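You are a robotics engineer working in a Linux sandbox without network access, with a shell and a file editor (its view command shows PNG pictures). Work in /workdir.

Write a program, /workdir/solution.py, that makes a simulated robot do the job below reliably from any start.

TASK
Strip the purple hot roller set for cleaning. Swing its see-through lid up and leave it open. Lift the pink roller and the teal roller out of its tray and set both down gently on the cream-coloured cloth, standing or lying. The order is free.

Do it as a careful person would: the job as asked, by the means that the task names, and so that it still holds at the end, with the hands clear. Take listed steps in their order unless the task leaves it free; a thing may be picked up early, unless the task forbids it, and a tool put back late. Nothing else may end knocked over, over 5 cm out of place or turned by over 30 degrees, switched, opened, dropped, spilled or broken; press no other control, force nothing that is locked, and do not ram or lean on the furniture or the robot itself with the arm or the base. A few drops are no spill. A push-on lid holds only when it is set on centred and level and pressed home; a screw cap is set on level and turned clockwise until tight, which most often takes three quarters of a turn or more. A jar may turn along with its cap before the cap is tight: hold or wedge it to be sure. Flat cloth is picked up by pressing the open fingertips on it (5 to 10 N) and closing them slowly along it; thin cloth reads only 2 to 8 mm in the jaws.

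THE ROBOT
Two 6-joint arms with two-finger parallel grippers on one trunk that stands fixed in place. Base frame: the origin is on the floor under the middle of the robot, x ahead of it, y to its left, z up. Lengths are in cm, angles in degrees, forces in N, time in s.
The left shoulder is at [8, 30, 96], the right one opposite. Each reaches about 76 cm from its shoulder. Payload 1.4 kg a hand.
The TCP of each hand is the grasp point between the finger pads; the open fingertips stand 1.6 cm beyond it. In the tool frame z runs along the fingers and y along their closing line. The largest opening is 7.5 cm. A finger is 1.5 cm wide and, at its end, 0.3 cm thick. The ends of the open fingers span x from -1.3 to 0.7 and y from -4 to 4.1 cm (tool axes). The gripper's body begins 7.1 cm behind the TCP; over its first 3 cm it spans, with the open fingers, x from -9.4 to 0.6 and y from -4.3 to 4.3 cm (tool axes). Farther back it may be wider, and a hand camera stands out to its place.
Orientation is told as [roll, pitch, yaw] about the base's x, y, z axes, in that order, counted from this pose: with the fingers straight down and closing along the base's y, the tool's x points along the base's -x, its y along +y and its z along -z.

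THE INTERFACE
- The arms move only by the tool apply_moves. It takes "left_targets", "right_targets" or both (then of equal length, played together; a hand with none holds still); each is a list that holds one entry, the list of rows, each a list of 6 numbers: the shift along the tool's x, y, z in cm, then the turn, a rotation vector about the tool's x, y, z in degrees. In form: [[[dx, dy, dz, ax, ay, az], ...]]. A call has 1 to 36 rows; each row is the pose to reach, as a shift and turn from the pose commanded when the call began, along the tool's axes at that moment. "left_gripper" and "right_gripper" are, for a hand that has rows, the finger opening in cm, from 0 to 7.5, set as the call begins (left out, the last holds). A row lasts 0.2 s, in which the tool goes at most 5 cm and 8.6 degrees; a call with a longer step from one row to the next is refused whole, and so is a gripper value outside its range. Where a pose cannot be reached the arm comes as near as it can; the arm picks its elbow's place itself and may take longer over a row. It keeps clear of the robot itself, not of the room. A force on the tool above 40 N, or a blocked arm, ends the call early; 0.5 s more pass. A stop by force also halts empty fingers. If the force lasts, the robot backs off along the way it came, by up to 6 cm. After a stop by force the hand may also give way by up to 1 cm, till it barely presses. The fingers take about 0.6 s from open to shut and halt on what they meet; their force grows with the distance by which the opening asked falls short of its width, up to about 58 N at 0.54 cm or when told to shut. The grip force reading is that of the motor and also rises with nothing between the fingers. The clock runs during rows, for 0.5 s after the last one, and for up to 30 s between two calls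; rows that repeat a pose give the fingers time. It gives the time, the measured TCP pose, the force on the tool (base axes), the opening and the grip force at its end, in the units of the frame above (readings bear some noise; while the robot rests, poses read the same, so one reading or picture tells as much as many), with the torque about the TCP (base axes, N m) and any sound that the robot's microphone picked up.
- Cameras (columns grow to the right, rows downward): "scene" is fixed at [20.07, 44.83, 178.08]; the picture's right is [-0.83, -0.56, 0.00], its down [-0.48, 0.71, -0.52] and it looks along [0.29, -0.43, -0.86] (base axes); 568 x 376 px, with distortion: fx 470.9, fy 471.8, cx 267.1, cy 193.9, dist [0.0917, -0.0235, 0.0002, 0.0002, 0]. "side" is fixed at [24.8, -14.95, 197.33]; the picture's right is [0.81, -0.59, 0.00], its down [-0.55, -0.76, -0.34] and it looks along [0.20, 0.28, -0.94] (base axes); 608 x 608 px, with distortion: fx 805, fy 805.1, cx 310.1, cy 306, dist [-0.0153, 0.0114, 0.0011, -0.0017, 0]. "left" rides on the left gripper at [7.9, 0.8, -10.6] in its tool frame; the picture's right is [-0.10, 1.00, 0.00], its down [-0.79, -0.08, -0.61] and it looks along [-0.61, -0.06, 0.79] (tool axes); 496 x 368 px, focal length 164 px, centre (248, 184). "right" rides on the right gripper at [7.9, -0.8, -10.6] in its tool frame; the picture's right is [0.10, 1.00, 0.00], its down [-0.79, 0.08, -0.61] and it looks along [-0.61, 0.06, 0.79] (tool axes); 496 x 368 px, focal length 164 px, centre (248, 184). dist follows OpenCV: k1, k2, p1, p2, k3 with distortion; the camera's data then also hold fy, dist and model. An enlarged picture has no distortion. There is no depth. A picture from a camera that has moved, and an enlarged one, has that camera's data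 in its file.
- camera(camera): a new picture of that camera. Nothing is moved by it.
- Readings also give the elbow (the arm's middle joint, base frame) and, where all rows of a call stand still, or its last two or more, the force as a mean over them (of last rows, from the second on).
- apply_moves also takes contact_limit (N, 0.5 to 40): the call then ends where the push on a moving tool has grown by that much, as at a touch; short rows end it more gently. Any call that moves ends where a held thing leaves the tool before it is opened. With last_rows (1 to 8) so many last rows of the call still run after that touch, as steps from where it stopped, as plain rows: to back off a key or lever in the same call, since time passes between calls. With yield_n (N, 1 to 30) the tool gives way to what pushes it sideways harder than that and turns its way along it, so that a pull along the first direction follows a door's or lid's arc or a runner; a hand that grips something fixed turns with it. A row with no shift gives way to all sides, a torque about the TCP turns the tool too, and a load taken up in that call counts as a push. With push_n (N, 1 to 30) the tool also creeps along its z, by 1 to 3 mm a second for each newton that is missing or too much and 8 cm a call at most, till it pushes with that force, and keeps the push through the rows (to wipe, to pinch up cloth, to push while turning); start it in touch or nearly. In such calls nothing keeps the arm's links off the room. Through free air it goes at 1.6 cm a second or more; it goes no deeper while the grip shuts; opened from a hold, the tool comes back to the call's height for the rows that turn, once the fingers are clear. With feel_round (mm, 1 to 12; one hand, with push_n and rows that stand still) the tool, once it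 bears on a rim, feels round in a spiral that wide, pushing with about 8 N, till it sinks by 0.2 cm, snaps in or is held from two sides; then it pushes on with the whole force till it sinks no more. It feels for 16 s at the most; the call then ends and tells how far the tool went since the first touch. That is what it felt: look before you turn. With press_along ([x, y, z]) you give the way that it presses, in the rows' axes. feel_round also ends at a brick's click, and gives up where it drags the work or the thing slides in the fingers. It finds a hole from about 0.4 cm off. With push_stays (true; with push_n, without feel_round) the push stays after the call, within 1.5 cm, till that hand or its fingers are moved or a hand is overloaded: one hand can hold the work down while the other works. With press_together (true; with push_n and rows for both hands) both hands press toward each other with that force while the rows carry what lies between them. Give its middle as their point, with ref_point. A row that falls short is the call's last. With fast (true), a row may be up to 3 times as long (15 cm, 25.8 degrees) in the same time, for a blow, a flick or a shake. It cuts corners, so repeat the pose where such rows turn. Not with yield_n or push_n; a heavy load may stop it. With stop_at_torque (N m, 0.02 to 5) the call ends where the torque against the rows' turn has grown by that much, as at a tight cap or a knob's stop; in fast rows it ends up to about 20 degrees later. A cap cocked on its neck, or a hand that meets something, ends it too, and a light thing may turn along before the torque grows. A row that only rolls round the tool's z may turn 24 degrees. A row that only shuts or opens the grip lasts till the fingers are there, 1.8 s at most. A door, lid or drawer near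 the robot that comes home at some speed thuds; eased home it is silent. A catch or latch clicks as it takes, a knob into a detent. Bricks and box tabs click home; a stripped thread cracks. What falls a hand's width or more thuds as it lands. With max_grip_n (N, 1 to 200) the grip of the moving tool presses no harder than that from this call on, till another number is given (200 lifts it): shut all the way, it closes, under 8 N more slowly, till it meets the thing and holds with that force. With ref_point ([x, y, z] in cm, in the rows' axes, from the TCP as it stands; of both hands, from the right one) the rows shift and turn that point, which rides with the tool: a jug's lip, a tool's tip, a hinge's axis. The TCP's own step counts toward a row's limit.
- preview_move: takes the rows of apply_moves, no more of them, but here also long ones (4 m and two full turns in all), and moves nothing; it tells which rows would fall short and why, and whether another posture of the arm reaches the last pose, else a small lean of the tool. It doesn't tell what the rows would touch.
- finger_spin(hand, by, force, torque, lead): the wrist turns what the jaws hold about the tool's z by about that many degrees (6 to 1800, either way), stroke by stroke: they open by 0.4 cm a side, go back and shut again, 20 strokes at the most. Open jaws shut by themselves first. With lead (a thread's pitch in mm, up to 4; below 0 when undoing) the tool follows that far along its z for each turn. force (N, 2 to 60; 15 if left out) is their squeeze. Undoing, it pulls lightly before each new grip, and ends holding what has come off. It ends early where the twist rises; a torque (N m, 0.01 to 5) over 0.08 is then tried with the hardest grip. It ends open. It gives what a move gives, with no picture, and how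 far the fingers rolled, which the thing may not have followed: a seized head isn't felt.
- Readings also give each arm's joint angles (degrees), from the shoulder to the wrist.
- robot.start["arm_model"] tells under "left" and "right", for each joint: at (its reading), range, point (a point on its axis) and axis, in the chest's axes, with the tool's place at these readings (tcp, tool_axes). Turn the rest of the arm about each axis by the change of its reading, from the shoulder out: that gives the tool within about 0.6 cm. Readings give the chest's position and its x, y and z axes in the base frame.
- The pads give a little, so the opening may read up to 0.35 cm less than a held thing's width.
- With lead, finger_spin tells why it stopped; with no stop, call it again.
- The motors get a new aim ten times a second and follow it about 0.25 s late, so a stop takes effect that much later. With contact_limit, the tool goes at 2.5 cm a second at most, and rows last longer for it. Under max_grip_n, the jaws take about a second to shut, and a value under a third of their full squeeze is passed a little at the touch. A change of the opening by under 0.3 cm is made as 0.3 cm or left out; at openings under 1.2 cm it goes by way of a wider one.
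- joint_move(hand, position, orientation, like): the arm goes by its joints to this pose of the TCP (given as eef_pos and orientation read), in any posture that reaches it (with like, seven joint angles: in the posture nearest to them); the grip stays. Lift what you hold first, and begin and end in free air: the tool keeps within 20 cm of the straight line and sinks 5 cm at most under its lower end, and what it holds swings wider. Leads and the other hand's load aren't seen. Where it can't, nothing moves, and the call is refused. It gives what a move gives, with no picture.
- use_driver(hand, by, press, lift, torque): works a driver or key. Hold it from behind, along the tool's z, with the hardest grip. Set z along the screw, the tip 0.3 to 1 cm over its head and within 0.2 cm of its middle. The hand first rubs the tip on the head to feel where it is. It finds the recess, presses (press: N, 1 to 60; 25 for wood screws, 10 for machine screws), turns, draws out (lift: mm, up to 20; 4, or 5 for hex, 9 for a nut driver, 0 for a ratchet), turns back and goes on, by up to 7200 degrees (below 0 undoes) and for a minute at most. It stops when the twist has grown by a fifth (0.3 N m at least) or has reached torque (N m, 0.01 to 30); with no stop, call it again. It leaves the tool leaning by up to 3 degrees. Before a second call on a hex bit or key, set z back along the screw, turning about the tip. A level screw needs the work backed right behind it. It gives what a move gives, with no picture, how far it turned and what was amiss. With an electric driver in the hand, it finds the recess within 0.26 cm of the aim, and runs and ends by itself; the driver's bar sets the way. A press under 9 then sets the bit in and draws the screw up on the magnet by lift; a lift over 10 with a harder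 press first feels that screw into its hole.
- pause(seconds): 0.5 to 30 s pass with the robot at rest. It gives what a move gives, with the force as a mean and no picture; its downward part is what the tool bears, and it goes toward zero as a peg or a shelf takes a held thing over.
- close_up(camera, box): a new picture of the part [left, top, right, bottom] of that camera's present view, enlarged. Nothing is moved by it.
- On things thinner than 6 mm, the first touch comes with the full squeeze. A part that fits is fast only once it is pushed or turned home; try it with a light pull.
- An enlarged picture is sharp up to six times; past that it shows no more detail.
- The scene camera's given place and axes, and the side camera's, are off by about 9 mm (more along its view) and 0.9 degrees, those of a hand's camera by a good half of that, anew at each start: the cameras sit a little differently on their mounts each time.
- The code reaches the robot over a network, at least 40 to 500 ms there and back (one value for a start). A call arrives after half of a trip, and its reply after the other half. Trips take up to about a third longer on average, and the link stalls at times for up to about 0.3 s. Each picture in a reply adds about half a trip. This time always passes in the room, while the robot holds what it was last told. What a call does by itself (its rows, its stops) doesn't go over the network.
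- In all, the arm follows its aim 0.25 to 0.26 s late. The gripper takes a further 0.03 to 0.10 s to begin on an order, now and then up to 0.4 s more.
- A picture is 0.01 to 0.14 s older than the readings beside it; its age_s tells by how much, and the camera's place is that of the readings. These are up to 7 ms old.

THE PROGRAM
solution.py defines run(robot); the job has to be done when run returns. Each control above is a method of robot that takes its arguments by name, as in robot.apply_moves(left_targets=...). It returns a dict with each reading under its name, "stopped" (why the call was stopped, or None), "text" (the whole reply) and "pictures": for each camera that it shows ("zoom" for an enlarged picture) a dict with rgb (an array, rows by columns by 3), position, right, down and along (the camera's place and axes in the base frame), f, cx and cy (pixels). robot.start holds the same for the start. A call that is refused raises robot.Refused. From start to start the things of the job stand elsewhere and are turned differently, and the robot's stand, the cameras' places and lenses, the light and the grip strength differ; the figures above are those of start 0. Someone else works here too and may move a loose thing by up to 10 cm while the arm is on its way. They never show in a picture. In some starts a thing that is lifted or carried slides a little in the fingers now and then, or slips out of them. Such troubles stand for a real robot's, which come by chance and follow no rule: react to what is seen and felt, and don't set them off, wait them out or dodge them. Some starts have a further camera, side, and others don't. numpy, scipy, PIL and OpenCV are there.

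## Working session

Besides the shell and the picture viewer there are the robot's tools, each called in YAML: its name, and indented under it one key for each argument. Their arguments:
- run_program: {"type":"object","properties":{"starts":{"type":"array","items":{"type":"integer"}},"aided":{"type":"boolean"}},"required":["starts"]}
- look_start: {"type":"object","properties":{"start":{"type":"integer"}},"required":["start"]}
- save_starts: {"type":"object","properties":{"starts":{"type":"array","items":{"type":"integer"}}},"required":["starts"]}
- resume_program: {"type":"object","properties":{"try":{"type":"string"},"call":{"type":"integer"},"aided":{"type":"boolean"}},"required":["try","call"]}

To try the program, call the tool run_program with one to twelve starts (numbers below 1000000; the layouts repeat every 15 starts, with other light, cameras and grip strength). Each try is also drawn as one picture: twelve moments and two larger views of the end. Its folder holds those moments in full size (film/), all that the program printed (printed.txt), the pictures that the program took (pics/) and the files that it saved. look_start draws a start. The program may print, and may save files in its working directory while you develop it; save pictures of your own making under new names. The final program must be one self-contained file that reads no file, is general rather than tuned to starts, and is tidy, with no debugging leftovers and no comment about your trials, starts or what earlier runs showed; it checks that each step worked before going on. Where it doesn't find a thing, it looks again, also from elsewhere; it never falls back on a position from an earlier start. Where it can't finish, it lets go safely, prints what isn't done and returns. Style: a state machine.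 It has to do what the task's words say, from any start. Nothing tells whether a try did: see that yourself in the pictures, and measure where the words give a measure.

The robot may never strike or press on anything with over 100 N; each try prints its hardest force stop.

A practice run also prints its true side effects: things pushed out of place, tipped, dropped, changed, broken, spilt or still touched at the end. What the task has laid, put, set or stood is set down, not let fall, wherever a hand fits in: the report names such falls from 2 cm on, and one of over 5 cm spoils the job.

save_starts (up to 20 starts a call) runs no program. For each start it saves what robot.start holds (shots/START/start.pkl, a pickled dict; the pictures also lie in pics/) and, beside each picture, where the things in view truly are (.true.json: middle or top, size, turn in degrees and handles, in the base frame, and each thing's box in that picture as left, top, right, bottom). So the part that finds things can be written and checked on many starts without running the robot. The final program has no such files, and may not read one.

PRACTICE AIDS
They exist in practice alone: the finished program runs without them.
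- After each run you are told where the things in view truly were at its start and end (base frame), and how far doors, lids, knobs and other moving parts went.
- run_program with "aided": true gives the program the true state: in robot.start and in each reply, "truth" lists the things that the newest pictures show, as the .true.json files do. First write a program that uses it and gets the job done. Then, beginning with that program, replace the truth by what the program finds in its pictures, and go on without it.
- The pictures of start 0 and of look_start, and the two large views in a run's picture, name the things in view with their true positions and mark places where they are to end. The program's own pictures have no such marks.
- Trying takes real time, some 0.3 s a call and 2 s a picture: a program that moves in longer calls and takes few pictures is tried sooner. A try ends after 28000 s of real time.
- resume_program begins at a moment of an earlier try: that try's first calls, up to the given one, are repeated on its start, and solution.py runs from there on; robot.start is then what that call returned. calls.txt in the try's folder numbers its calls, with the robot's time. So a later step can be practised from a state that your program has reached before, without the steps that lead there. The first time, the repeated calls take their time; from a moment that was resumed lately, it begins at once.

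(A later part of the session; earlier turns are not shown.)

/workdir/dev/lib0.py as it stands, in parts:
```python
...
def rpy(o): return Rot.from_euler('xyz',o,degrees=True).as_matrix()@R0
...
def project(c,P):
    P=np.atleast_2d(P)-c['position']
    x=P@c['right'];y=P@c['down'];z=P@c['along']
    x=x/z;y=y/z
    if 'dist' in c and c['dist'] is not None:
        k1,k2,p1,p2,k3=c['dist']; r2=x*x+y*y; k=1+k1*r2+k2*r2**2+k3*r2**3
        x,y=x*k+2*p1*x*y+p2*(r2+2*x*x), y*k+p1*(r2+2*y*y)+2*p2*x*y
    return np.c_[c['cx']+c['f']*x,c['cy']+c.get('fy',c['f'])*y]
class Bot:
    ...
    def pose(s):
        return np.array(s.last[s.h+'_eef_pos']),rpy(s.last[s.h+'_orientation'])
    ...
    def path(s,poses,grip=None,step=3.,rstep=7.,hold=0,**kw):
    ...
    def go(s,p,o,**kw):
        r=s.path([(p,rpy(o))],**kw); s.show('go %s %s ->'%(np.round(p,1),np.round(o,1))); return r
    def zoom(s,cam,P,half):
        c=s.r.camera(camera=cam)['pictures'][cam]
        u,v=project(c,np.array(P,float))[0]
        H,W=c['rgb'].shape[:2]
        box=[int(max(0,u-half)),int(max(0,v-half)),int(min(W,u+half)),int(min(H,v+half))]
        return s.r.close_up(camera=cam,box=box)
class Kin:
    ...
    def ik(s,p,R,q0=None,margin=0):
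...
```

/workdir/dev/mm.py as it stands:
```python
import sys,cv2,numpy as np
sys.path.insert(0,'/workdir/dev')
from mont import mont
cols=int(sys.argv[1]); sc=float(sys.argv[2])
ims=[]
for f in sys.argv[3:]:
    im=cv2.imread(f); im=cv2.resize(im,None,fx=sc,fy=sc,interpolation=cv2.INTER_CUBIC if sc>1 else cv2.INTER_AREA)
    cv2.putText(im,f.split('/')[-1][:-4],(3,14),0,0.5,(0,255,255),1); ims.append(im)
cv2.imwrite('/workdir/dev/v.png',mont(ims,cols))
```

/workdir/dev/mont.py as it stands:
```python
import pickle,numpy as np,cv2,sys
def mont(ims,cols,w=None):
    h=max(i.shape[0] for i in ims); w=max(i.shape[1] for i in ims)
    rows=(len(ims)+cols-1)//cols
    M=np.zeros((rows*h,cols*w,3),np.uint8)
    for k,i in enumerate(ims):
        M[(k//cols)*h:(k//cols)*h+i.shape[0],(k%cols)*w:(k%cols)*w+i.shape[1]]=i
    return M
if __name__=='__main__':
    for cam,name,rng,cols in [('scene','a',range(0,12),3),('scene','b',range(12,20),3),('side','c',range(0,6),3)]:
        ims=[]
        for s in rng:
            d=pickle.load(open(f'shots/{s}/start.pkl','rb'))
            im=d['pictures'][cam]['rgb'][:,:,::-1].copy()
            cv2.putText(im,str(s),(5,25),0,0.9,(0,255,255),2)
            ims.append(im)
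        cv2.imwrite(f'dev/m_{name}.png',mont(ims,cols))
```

View /workdir/dev/v.png

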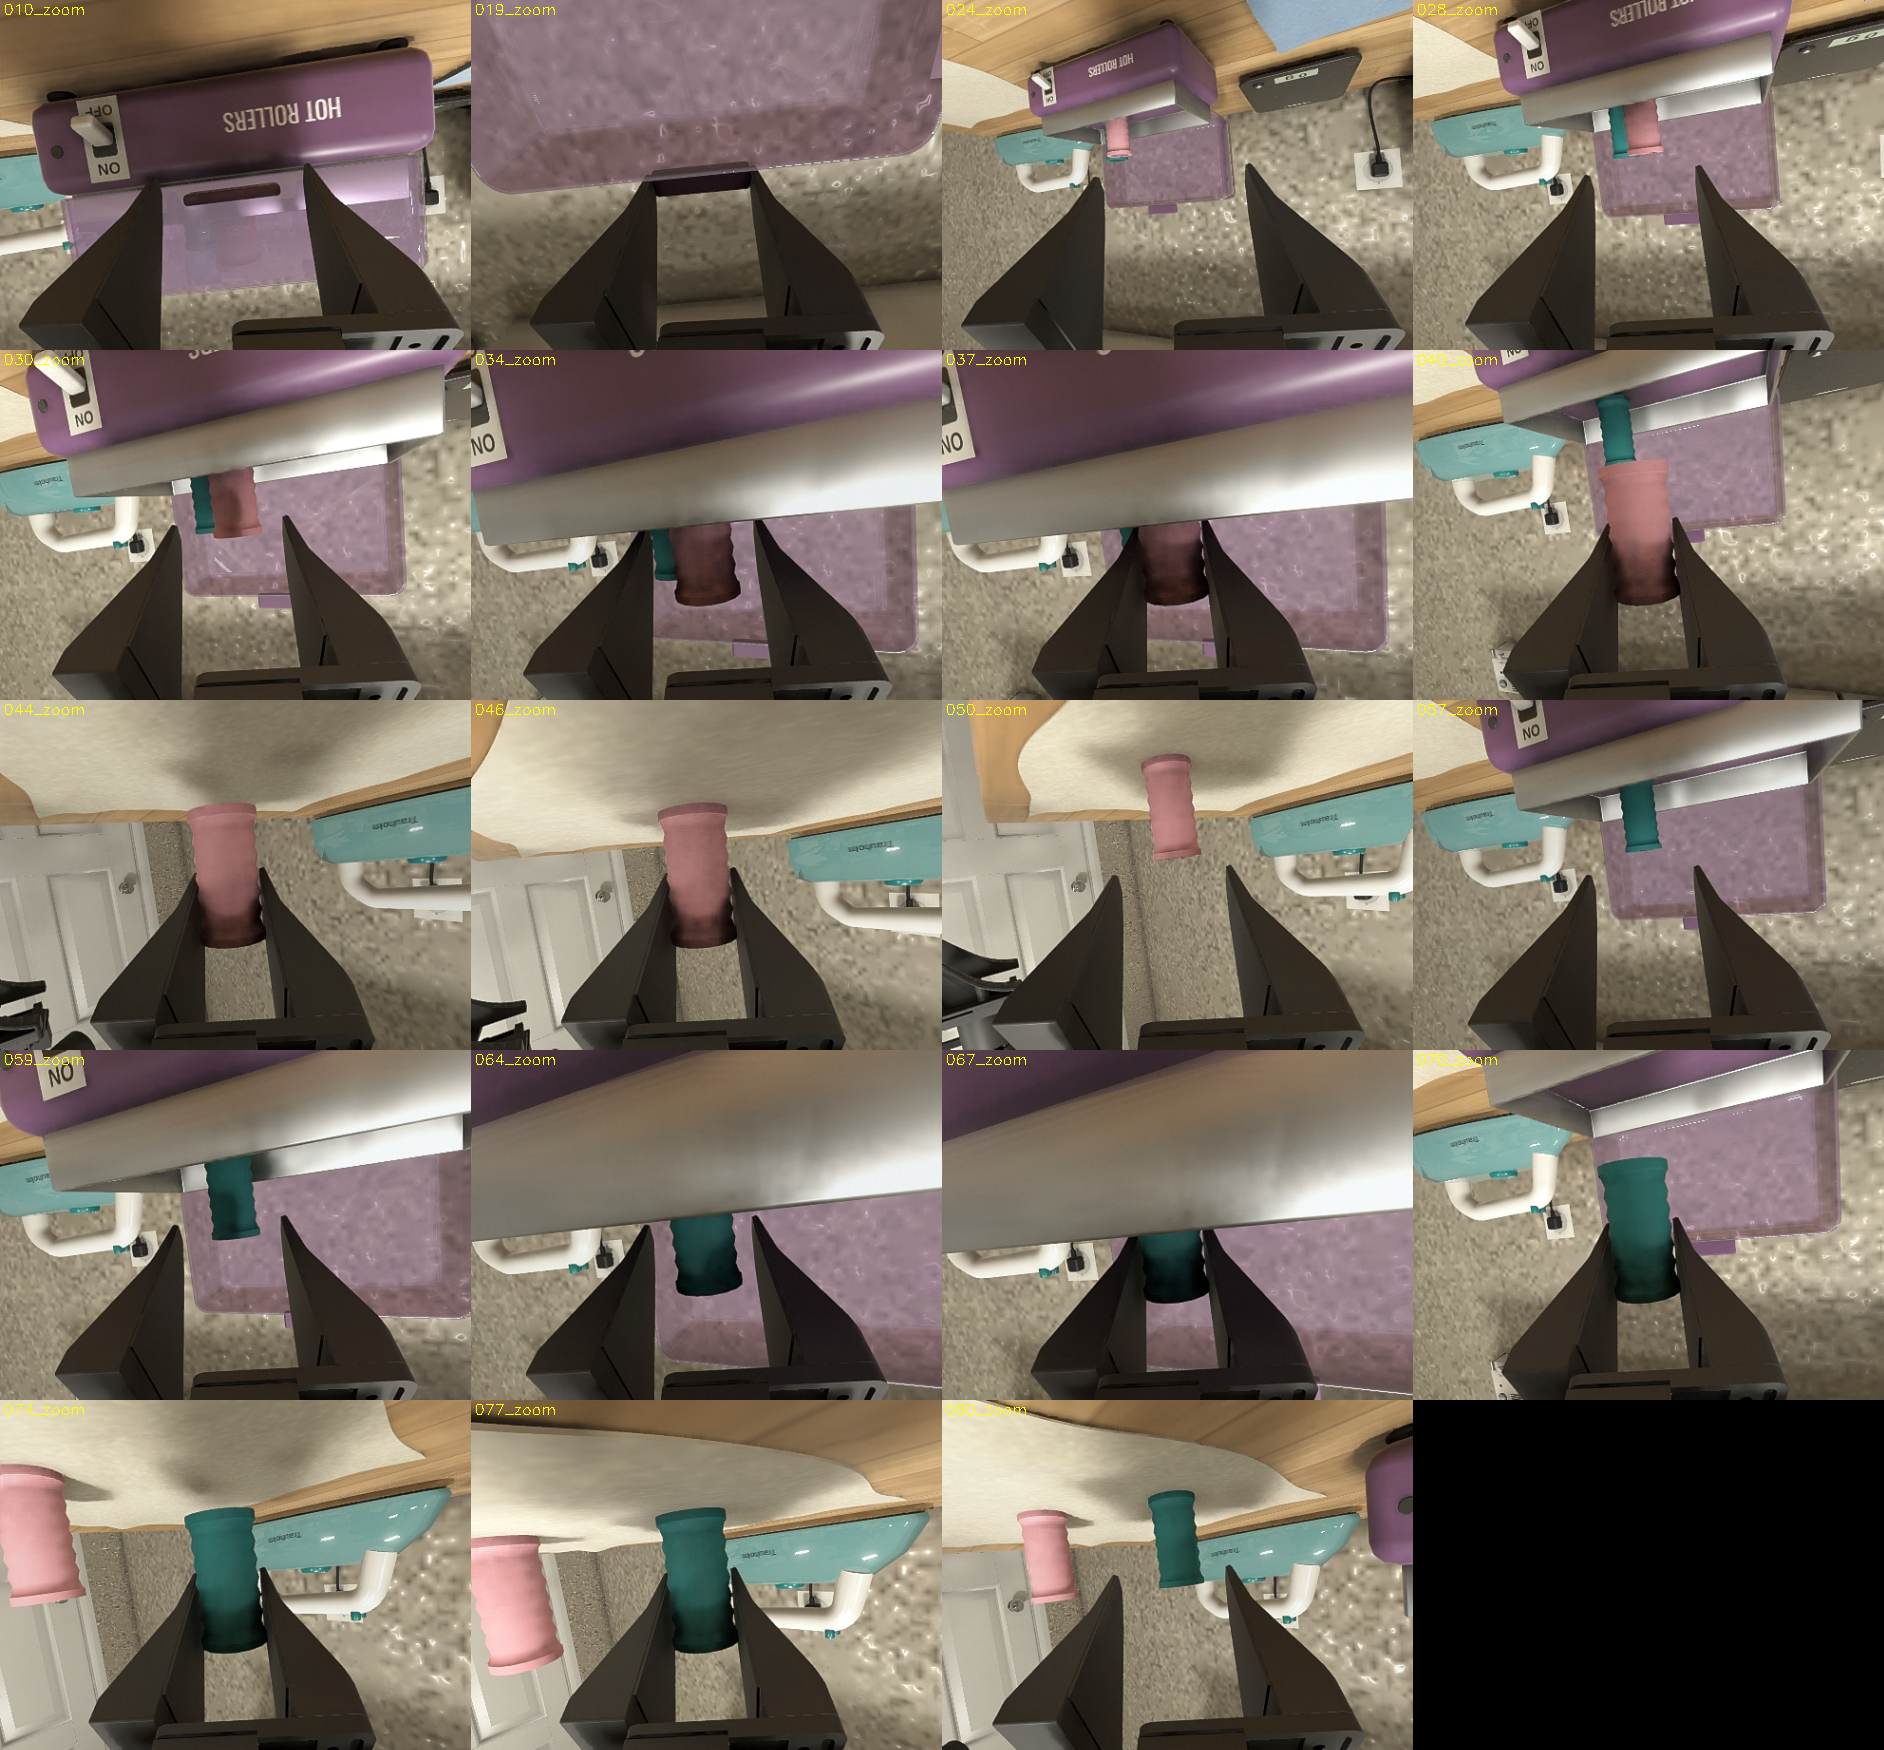

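```bash
cd /workdir/runs/005_start4/pics; python3 ../../../dev/mm.py 3 1.2 $(ls *zoom.png | head -3)
```

```text
(no output)
```

View /workdir/dev/v.png

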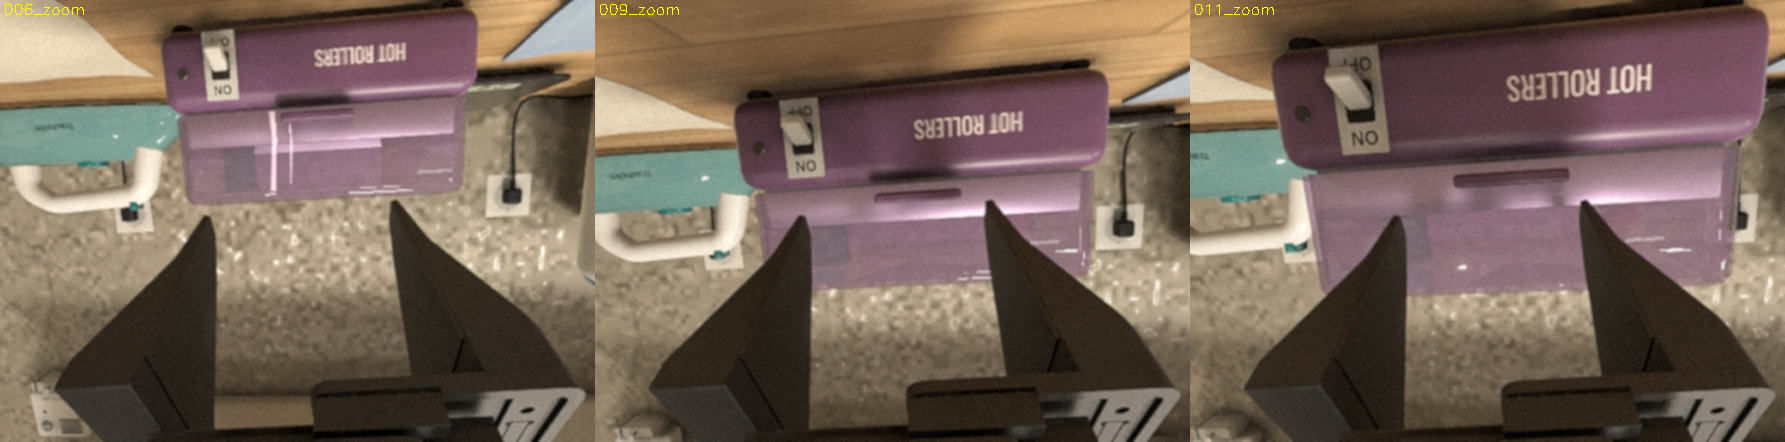

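```bash
cd /workdir; cat > dev/t1.py <<'E'
import sys; sys.path.insert(0,'dev')
from lib0 import *
np.set_printoptions(precision=1,suppress=True,linewidth=200)
d=pickle.load(open('shots/4/start.pkl','rb'))
k=Kin(d,'left')
def minp(p,yaw):
    q0=np.array([25,20,90,10,95,5.])
    for pit in range(-20,-91,-1):
        q,e=k.ik(np.array(p,float),rpy([0,pit,yaw]),q0,margin=10)
        if e<0.1: return pit
for p in [(71.1,6,110.6),(70,6,110.6),(71.1,11,110.6),(66.1,6,110.6),(66.1,11,110.6),(66.1,16,110.6)]:
    print(p,minp(p,0),minp(p,-8))
for z in (92,94.7,100.6,104.6,108):
    print(z,[(r,minp((6+r,30,z),0)) for r in (45,50,55,58,61,64,66,68,70,72)])
E
python3 dev/t1.py; cd runs/005_start0/pics; ls *side.png *scene.png | tr '\n' ' '; python3 ../../../dev/mm.py 3 1 017_side.png 025_side.png 083_side.png 018_scene.png 026_scene.png 084_scene.png
```

```text
(71.1, 6, 110.6) -79 -77
(70, 6, 110.6) -76 -74
(71.1, 11, 110.6) -74 -72
(66.1, 6, 110.6) -68 -66
(66.1, 11, 110.6) -63 -62
(66.1, 16, 110.6) -60 -59
92 [(45, -20), (50, -20), (55, -23), (58, -30), (61, -36), (64, -43), (66, -48), (68, -52), (70, -58), (72, -63)]
94.7 [(45, -20), (50, -20), (55, -26), (58, -32), (61, -39), (64, -45), (66, -50), (68, -55), (70, -60), (72, -65)]
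100.6 [(45, -20), (50, -24), (55, -32), (58, -39), (61, -45), (64, -51), (66, -55), (68, -60), (70, -65), (72, -71)]
104.6 [(45, -23), (50, -29), (55, -38), (58, -44), (61, -49), (64, -56), (66, -60), (68, -64), (70, -69), (72, -75)]
108 [(45, -29), (50, -35), (55, -43), (58, -48), (61, -54), (64, -60), (66, -64), (68, -69), (70, -74), (72, -79)]
000_scene.png 000_side.png 001_side.png 002_scene.png 014_side.png 015_scene.png 017_side.png 018_scene.png 025_side.png 026_scene.png 031_side.png 032_scene.png 054_side.png 055_scene.png 060_side.png 062_scene.png 084_side.png 085_scene.png [ WARN:0@0.035] global loadsave.cpp:275 findDecoder imread_('083_side.png'): can't open/read file: check file path/integrity
Traceback (most recent call last):
  File "/workdir/runs/005_start0/pics/../../../dev/mm.py", line 7, in <module>
    im=cv2.imread(f); im=cv2.resize(im,None,fx=sc,fy=sc,interpolation=cv2.INTER_CUBIC if sc>1 else cv2.INTER_AREA)
                         ~~~~~~~~~~^^^^^^^^^^^^^^^^^^^^^^^^^^^^^^^^^^^^^^^^^^^^^^^^^^^^^^^^^^^^^^^^^^^^^^^^^^^^^^^
cv2.error: OpenCV(4.12.0) /io/opencv/modules/imgproc/src/resize.cpp:4208: error: (-215:Assertion failed) !ssize.empty() in function 'resize'
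```

```bash
cd /workdir/runs/005_start0/pics; python3 ../../../dev/mm.py 3 1 017_side.png 025_side.png 084_side.png 018_scene.png 026_scene.png 085_scene.png
```

```text
(no output)
```

View /workdir/dev/v.png

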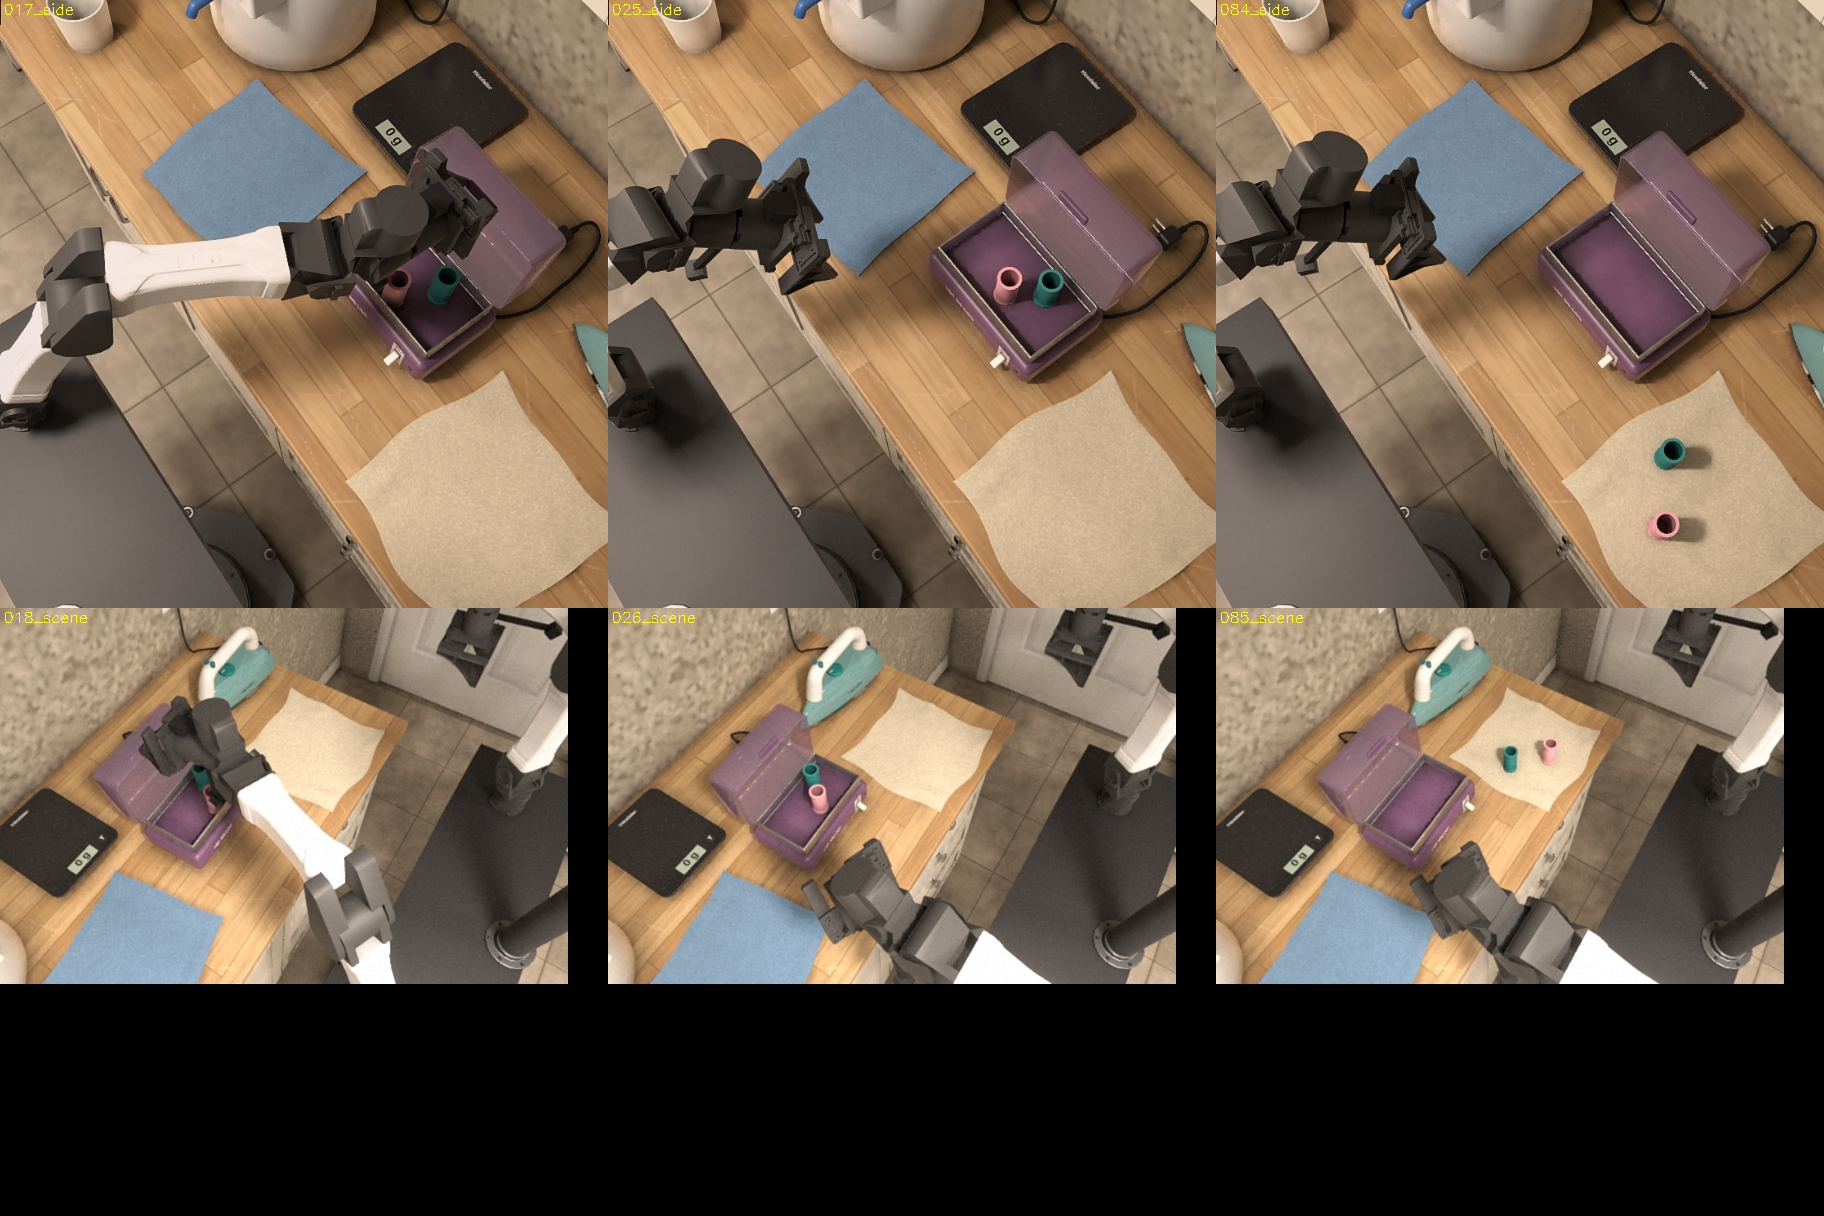

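```bash
cd /workdir; cat > dev/t3.py <<'E'
import sys; sys.path.insert(0,'dev')
from lib0 import *
from mont import mont
log=pickle.load(open('runs/005_start0/log.pkl','rb'))
ims=[]
for tag,k,r in log:
    if tag in('tab4:close_up','tab10:close_up'):
        c=r['pictures']['zoom']; print(tag,[x for x in r.keys()][:8],c['position'],c['f'],c['cx'],c['cy'])
        S=36
        YY,ZZ=np.meshgrid(13-np.arange(26*S)/S,16-np.arange(18*S)/S)
        P=np.stack([0*YY+51,YY+11,ZZ+90],-1)
        uv=project(c,P.reshape(-1,3)).reshape(*YY.shape,2).astype(np.float32)
        im=cv2.remap(c['rgb'][:,:,::-1].copy(),uv[...,0],uv[...,1],cv2.INTER_CUBIC)
        for y in range(-12,13):
            cv2.line(im,((13-y)*S,0),((13-y)*S,12),(0,255,0),1); cv2.putText(im,str(y),((13-y)*S,24),0,.4,(0,255,0))
        for z in range(-1,16):
            cv2.line(im,(0,(16-z)*S),(12,(16-z)*S),(0,255,0),1); cv2.putText(im,str(z),(14,(16-z)*S),0,.4,(0,255,0))
        ims.append(im)
cv2.imwrite('dev/v.png',mont(ims,2))
E
python3 dev/t3.py
```

```text
tab10:close_up ['stopped', 'text', '1.80 times; it has an f, cx and cy of its own', 'truth', 'pictures'] [ 25.78  11.69 100.06] 294.4 248.0 204.6
tab4:close_up ['stopped', 'text', '1.80 times; it has an f, cx and cy of its own', 'truth', 'pictures'] [31.74 11.9  95.16] 294.4 248.0 204.6
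```

View /workdir/dev/v.png

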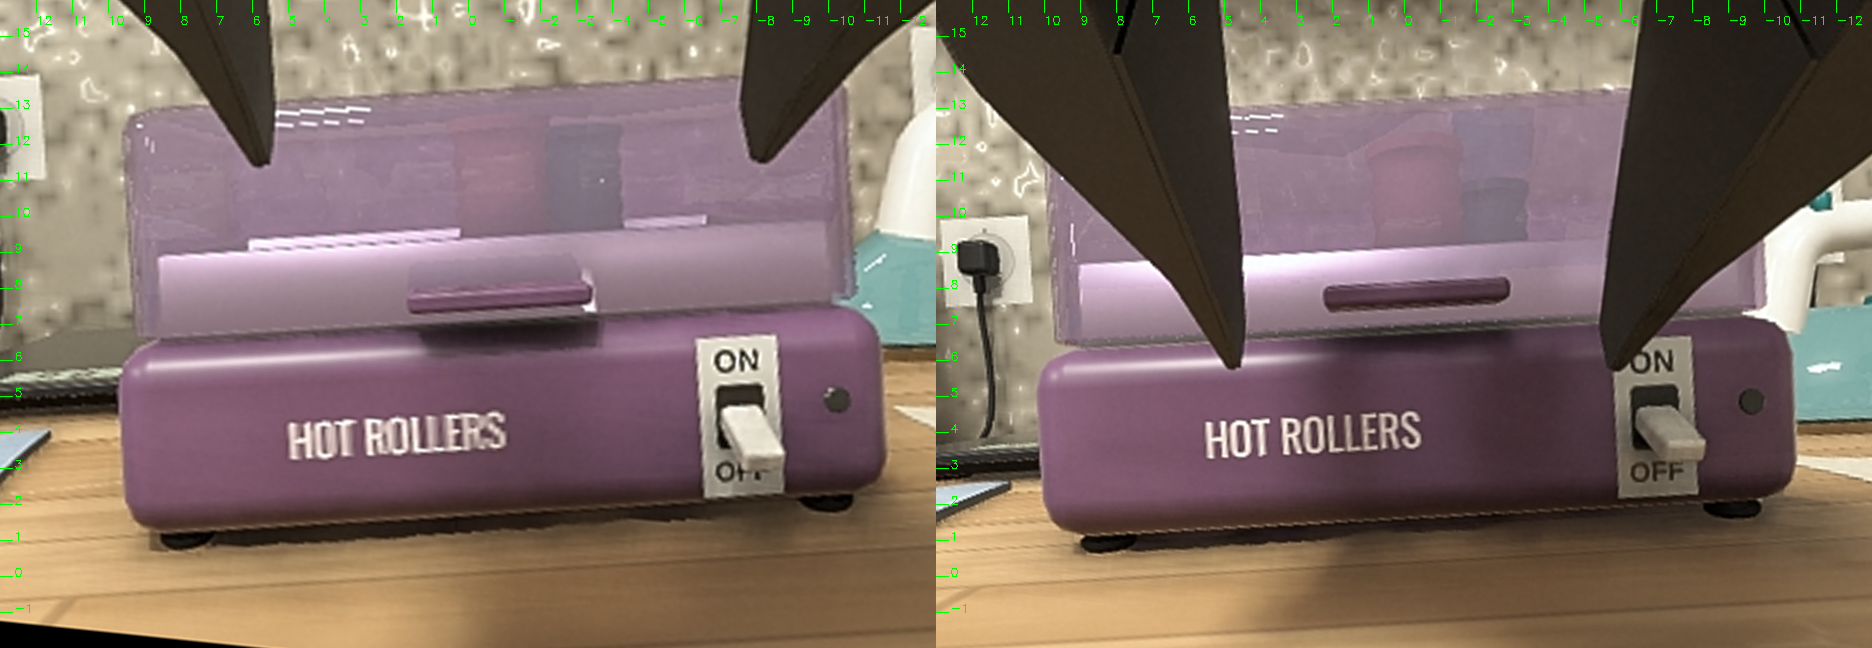

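```bash
cd /workdir; cat >> dev/lib0.py <<'E'
class Rec:
    def __init__(s,robot): s.r=robot; s.start=robot.start; s.Refused=robot.Refused; s.log=[('start',{},robot.start)]; s.tag=''
    def __getattr__(s,n):
        f=getattr(s.r,n)
        def g(**k):
            r=f(**k); s.log.append((s.tag+':'+n,k,r)); return r
        return g
E
cat dev/lib0.py > solution.py; cat >> solution.py <<'E'
def hand(robot,tag):
    robot.tag=tag; robot.close_up(camera='left',box=[110,70,386,275])
def run(robot):
    robot=Rec(robot)
    try: job(robot)
    finally: pickle.dump(robot.log,open('log.pkl','wb'))
def job(robot):
    b=Bot(robot)
    p,R=b.pose()
    if p[2]<100: b.go([p[0]-2,p[1],103],[0,-10,0])
    b.go([33,36,104],[0,-60,15],hold=2)
    hand(robot,'park')
    for cam in ('scene','side'): T=robot.camera(camera=cam)['truth']
    T+=robot.start['truth']
    L=[t for t in T if t['name']=='hot roller lid'][0]
    H=np.array(L['handles'][0])
    for cam,half in (('scene',110),('side',170)):
        c=robot.start['pictures'][cam]; u,v=project(c,H+[8,0,2])[0]; Hh,W=c['rgb'].shape[:2]
        robot.close_up(camera=cam,box=[int(max(0,u-half)),int(max(0,v-half)),int(min(W,u+half)),int(min(Hh,v+half))])
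    for back,up,dy,yaw in ((12,5,9,-20),(11,4,0,0),(6,1,0,0),(3.5,0,0,0)):
        T=H+[-1.2-back,dy,0.4+up]
        b.go(T,[0,-58,yaw],hold=2)
        hand(robot,'tab%d'%back)
    b.go(T,[0,-58,0],grip=5.4,hold=4); hand(robot,'tabg')
E
```

```text
(no output)
```

run_program:
  starts: [1,3,5,6,7,8,9,10,12,14]
  aided: true

```text
start 1: the program ran to its end; ended at 18 s after 16 calls; force stops 0; side effects: none; picture: runs/006_start1/film.png
truly, at the start (base frame, cm): hot roller lid middle [57.9, 11.0, 100.7], turned to -0.0 degrees (shut 0.0, open 95.0); hair roller middle [57.7, 12.8, 99.1], turned -73.0 degrees; cotton handkerchief middle [48.7, -17.7, 90.1], its own corners [[62.9, -31.5, 90.1], [62.7, -5.5, 90.2], [36.2, -5.0, 90.1], [36.4, -31.0, 90.5]], 100% lying open; hair roller middle [59.1, 6.8, 99.1], turned -112.0 degrees; blue washcloth middle [51.8, 40.1, 90.3], its own corners [[66.2, 30.2, 90.3], [62.1, 53.7, 90.3], [38.2, 49.8, 90.3], [42.4, 26.2, 90.4]], 100% lying open; hot roller set power switch middle [50.1, 4.5, 92.8], turned to -24.0 degrees (shut -24.0, open 24.0); hot roller set middle [58.0, 11.0, 94.2], turned -90.0 degrees; spin dryer power switch middle [60.1, 54.5, 110.6], turned to -24.0 degrees (shut -24.0, open 24.0); counter scale tare button middle [72.4, 26.5, 91.9], slid to -0.0 (shut 0.0, open 0.2)
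truly, at the end (base frame, cm): hot roller lid middle [57.9, 11.0, 100.7], turned to -0.0 degrees (shut 0.0, open 95.0); hair roller middle [57.7, 12.8, 99.1], turned -73.0 degrees; cotton handkerchief middle [48.7, -17.7, 90.1], its own corners [[62.9, -31.5, 90.1], [62.7, -5.5, 90.2], [36.2, -5.0, 90.1], [36.4, -31.0, 90.5]], 100% lying open; hair roller middle [59.1, 6.8, 99.1], turned -112.0 degrees; hot roller set power switch middle [50.1, 4.5, 92.8], turned to -24.0 degrees (shut -24.0, open 24.0); hot roller set middle [58.0, 11.0, 94.2], turned -90.0 degrees; blue washcloth middle [51.8, 40.1, 90.3], its own corners [[66.2, 30.2, 90.3], [62.1, 53.7, 90.3], [38.2, 49.8, 90.3], [42.4, 26.2, 90.4]], 100% lying open; counter scale tare button middle [72.4, 26.5, 91.9], slid to -0.0 (shut 0.0, open 0.2); folding counter side top drawer middle [53.6, -10.8, 74.2], slid to 0.0 (shut 0.0, open 36.0); hot roller set cord middle [77.8, 0.6, 90.7]; hot roller set plug middle [82.0, 5.6, 91.4], turned 109.0 degrees; counter scale middle [81.0, 32.0, 90.9], turned -90.0 degrees; steam iron heat dial middle [75.0, -21.5, 97.9], turned to 0.0 degrees (shut 0.0, open 270.0); steam iron middle [75.0, -20.0, 97.6], turned -90.0 degrees
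truly, parts that move: hot roller lid turns from 0 (shut) to 95 (open) degrees: -0 at the start, -0 to -0 on the way, -0 at the end; hot roller set power switch turns from -24 (shut) to 24 (open) degrees: -24 at the start, -24 to -24 on the way, -24 at the end; spin dryer power switch turns from -24 (shut) to 24 (open) degrees: -24 at the start, -24 to -24 on the way, -24 at the end; counter scale tare button slides from 0 (shut) to 2 (open) mm: -0 at the start, -0 to -0 on the way, -0 at the end; folding counter side top drawer slides from 0 (shut) to 360 (open) mm: 0 at the start, 0 to 0 on the way, 0 at the end; steam iron heat dial turns from 0 (shut) to 270 (open) degrees: 0 at the start, 0 to 0 on the way, 0 at the end
go [ 33  36 104] [  0 -60  15] -> t 2.9 [33.02, 35.93, 104.07] [0.8, -59.6, 13.9] F [1.3, -2.4, 1.9] w 7.5 0.0 q [-10.3, -41.9, 0.0, 135.7, 26.7, 93.9, 1.8] None
go [ 37.2  20.  102.3] [  0 -58 -20] -> t 8.1 [37.02, 20.24, 101.87] [-0.5, -57.7, -18.4] F [-2.1, 1.6, -1.5] w 7.5 0.1 q [16.5, -28.6, 0.0, 134.1, 16.9, 87.8, -1.0] None
go [ 38.2  11.  101.3] [  0 -58   0] -> t 10.8 [38.36, 10.97, 101.69] [-0.3, -59.1, -0.7] F [-0.5, 2.3, -1.7] w 7.5 0.0 q [42.7, -11.1, 0.0, 122.3, 17.5, 124.8, 24.8] None
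go [43.2 11.  98.3] [  0 -58   0] -> t 12.9 [42.82, 11.08, 98.17] [0.8, -57.7, -0.4] F [-3.1, 1.7, -2.3] w 7.5 0.0 q [37.2, -1.0, 0.0, 120.8, 8.8, 121.2, 22.0] None
go [45.7 11.  97.3] [  0 -58   0] -> t 15.1 [45.69, 10.96, 97.42] [-0.2, -57.8, 0.1] F [-3.7, 0.9, -0.3] w 7.5 0.1 q [34.2, 4.2, 0.0, 117.7, 5.3, 118.3, 19.9] None
go [45.7 11.  97.3] [  0 -58   0] -> t 17.6 [45.76, 10.99, 97.46] [-0.5, -57.9, 0.4] F [-1.9, 1.4, -0.3] w 5.4 0.0 q [34.1, 4.2, 0.0, 117.7, 5.2, 118.2, 20.0] None

start 3: the program ran to its end; ended at 19 s after 17 calls; force stops 0; side effects: none; picture: runs/006_start3/film.png
truly, at the start (base frame, cm): hot roller lid middle [62.9, 11.0, 100.7], turned to -0.0 degrees (shut 0.0, open 95.0); hair roller middle [64.2, 15.1, 99.1], turned 84.0 degrees; cotton handkerchief middle [53.7, -17.7, 90.1], its own corners [[67.9, -31.5, 90.1], [67.7, -5.5, 90.2], [41.2, -5.0, 90.1], [41.4, -31.0, 90.5]], 100% lying open; hair roller middle [59.1, 17.4, 99.1], turned -152.0 degrees; blue washcloth middle [56.8, 40.1, 90.3], its own corners [[71.2, 30.2, 90.3], [67.1, 53.7, 90.3], [43.2, 49.8, 90.3], [47.4, 26.2, 90.4]], 100% lying open; hot roller set power switch middle [55.1, 4.5, 92.8], turned to -24.0 degrees (shut -24.0, open 24.0); folding counter side top drawer middle [58.6, -10.8, 74.2], slid to 0.0 (shut 0.0, open 36.0); hot roller set middle [63.0, 11.0, 94.2], turned -90.0 degrees; folding counter cupboard right door middle [41.8, 35.9, 47.5], turned to 0.0 degrees (shut 0.0, open 105.0)
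truly, at the end (base frame, cm): hot roller lid middle [62.9, 11.0, 100.7], turned to -0.0 degrees (shut 0.0, open 95.0); hair roller middle [64.2, 15.1, 99.1], turned 84.0 degrees; cotton handkerchief middle [53.7, -17.7, 90.1], its own corners [[67.9, -31.5, 90.1], [67.7, -5.5, 90.2], [41.2, -5.0, 90.1], [41.4, -31.0, 90.5]], 100% lying open; hair roller middle [59.1, 17.4, 99.1], turned -152.0 degrees; hot roller set power switch middle [55.1, 4.5, 92.8], turned to -24.0 degrees (shut -24.0, open 24.0); hot roller set middle [63.0, 11.0, 94.2], turned -90.0 degrees; blue washcloth middle [56.8, 40.1, 90.3], its own corners [[71.2, 30.2, 90.3], [67.1, 53.7, 90.3], [43.2, 49.8, 90.3], [47.4, 26.2, 90.4]], 100% lying open; counter scale tare button middle [77.4, 26.5, 91.9], slid to -0.0 (shut 0.0, open 0.2); folding counter side top drawer middle [58.6, -10.8, 74.2], slid to 0.0 (shut 0.0, open 36.0); hot roller set cord middle [82.8, 0.6, 90.7]; hot roller set plug middle [87.0, 5.6, 91.4], turned 109.0 degrees; counter scale middle [86.0, 32.0, 90.9], turned -90.0 degrees; steam iron heat dial middle [80.0, -21.5, 97.9], turned to 0.0 degrees (shut 0.0, open 270.0); steam iron middle [80.0, -20.0, 97.6], turned -90.0 degrees
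truly, parts that move: hot roller lid turns from 0 (shut) to 95 (open) degrees: -0 at the start, -0 to -0 on the way, -0 at the end; hot roller set power switch turns from -24 (shut) to 24 (open) degrees: -24 at the start, -24 to -24 on the way, -24 at the end; folding counter side top drawer slides from 0 (shut) to 360 (open) mm: 0 at the start, 0 to 0 on the way, 0 at the end; folding counter cupboard right door turns from 0 (shut) to 105 (open) degrees: 0 at the start, 0 to 0 on the way, 0 at the end; spin dryer power switch turns from -24 (shut) to 24 (open) degrees: -24 at the start, -24 to -24 on the way, -24 at the end; counter scale tare button slides from 0 (shut) to 2 (open) mm: -0 at the start, -0 to -0 on the way, -0 at the end; steam iron heat dial turns from 0 (shut) to 270 (open) degrees: 0 at the start, 0 to 0 on the way, 0 at the end
go [ 28.2  29.8 103. ] [  0 -10   0] -> t 1.7 [28.22, 29.88, 102.45] [0.0, -9.5, -0.3] F [-0.6, 0.2, -3.4] w 7.5 0.1 q [0.3, -9.1, 0.0, 101.9, 77.7, 90.0, 0.0] None
go [ 33  36 104] [  0 -60  15] -> t 4.6 [32.99, 35.89, 104.77] [-0.1, -60.4, 15.2] F [0.5, -0.5, 1.8] w 7.5 0.1 q [-10.1, -42.3, 0.0, 134.7, 27.4, 94.3, 2.5] None
go [ 42.2  20.  102.3] [  0 -58 -20] -> t 9.7 [41.78, 20.3, 101.88] [0.0, -57.3, -19.3] F [-3.4, 1.2, -3.0] w 7.5 0.2 q [13.2, -17.2, 0.0, 126.9, 13.2, 84.9, -3.3] None
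go [ 43.2  11.  101.3] [  0 -58   0] -> t 12.3 [43.51, 10.99, 101.53] [-1.0, -58.8, 0.0] F [-2.4, 2.4, -1.9] w 7.5 0.0 q [36.2, -2.5, 0.0, 115.5, 13.5, 119.4, 20.5] None
go [48.2 11.  98.3] [  0 -58   0] -> t 14.4 [47.94, 11.16, 98.29] [1.1, -57.6, -0.4] F [-2.5, 1.7, -0.5] w 7.5 0.1 q [32.2, 7.8, 0.0, 111.6, 7.8, 117.4, 18.5] None
go [50.7 11.  97.3] [  0 -58   0] -> t 16.4 [50.65, 10.88, 97.26] [0.1, -57.8, 0.2] F [-3.2, 1.8, -1.3] w 7.5 0.1 q [30.2, 13.3, 0.0, 107.7, 5.2, 115.5, 17.4] None
go [50.7 11.  97.3] [  0 -58   0] -> t 18.7 [50.89, 10.75, 97.5] [-0.2, -58.4, 0.1] F [-1.9, 0.1, 0.6] w 5.4 0.1 q [30.1, 13.3, 0.0, 107.7, 4.4, 115.2, 16.9] None

start 5: the program ran to its end; ended at 14 s after 16 calls; force stops 0; side effects: none; picture: runs/006_start5/film.png
truly, at the start (base frame, cm): hot roller lid middle [57.9, 11.0, 100.7], turned to -0.0 degrees (shut 0.0, open 95.0); hair roller middle [60.4, 14.5, 99.1], turned 104.0 degrees; cotton handkerchief middle [48.7, -17.7, 90.1], its own corners [[62.9, -31.5, 90.1], [62.7, -5.5, 90.2], [36.2, -5.0, 90.1], [36.4, -31.0, 90.5]], 100% lying open; hair roller middle [61.1, 5.8, 99.1], turned -24.0 degrees; blue washcloth middle [51.8, 40.1, 90.3], its own corners [[66.2, 30.2, 90.3], [62.1, 53.7, 90.3], [38.2, 49.8, 90.3], [42.4, 26.2, 90.4]], 100% lying open; hot roller set power switch middle [50.1, 4.5, 92.8], turned to -24.0 degrees (shut -24.0, open 24.0); hot roller set middle [58.0, 11.0, 94.2], turned -90.0 degrees; spin dryer power switch middle [60.1, 54.5, 110.6], turned to -24.0 degrees (shut -24.0, open 24.0); counter scale tare button middle [72.4, 26.5, 91.9], slid to -0.0 (shut 0.0, open 0.2)
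truly, at the end (base frame, cm): hot roller lid middle [57.9, 11.0, 100.7], turned to -0.0 degrees (shut 0.0, open 95.0); hair roller middle [60.4, 14.5, 99.1], turned 104.0 degrees; cotton handkerchief middle [48.7, -17.7, 90.1], its own corners [[62.9, -31.5, 90.1], [62.7, -5.5, 90.2], [36.2, -5.0, 90.1], [36.4, -31.0, 90.5]], 100% lying open; hair roller middle [61.1, 5.8, 99.1], turned -24.0 degrees; hot roller set power switch middle [50.1, 4.5, 92.8], turned to -24.0 degrees (shut -24.0, open 24.0); hot roller set middle [58.0, 11.0, 94.2], turned -90.0 degrees; blue washcloth middle [51.8, 40.1, 90.3], its own corners [[66.2, 30.2, 90.3], [62.1, 53.7, 90.3], [38.2, 49.8, 90.3], [42.4, 26.2, 90.4]], 100% lying open; counter scale tare button middle [72.4, 26.5, 91.9], slid to -0.0 (shut 0.0, open 0.2); folding counter side top drawer middle [53.6, -10.8, 74.2], slid to 0.0 (shut 0.0, open 36.0); hot roller set cord middle [77.8, 0.6, 90.7]; hot roller set plug middle [82.0, 5.6, 91.4], turned 109.0 degrees; counter scale middle [81.0, 32.0, 90.9], turned -90.0 degrees; steam iron middle [75.0, -20.0, 97.6], turned -90.0 degrees; steam iron heat dial middle [75.0, -21.5, 97.9], turned to 0.0 degrees (shut 0.0, open 270.0)
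truly, parts that move: hot roller lid turns from 0 (shut) to 95 (open) degrees: -0 at the start, -0 to -0 on the way, -0 at the end; hot roller set power switch turns from -24 (shut) to 24 (open) degrees: -24 at the start, -24 to -24 on the way, -24 at the end; spin dryer power switch turns from -24 (shut) to 24 (open) degrees: -24 at the start, -24 to -24 on the way, -24 at the end; counter scale tare button slides from 0 (shut) to 2 (open) mm: -0 at the start, -0 to -0 on the way, -0 at the end; folding counter side top drawer slides from 0 (shut) to 360 (open) mm: 0 at the start, 0 to 0 on the way, 0 at the end; steam iron heat dial turns from 0 (shut) to 270 (open) degrees: 0 at the start, 0 to 0 on the way, 0 at the end
go [ 33  36 104] [  0 -60  15] -> t 2.8 [32.98, 35.95, 104.03] [0.1, -59.8, 14.4] F [1.3, 0.0, 2.0] w 7.51 0.1 q [-10.7, -42.2, 0.0, 136.0, 26.5, 93.3, 1.9] None
go [ 37.2  20.  102.3] [  0 -58 -20] -> t 6.2 [37.0, 20.46, 101.68] [-0.5, -57.5, -18.4] F [-1.5, 1.1, -1.4] w 7.51 0.0 q [16.0, -28.7, 0.0, 134.4, 16.8, 87.5, -1.3] None
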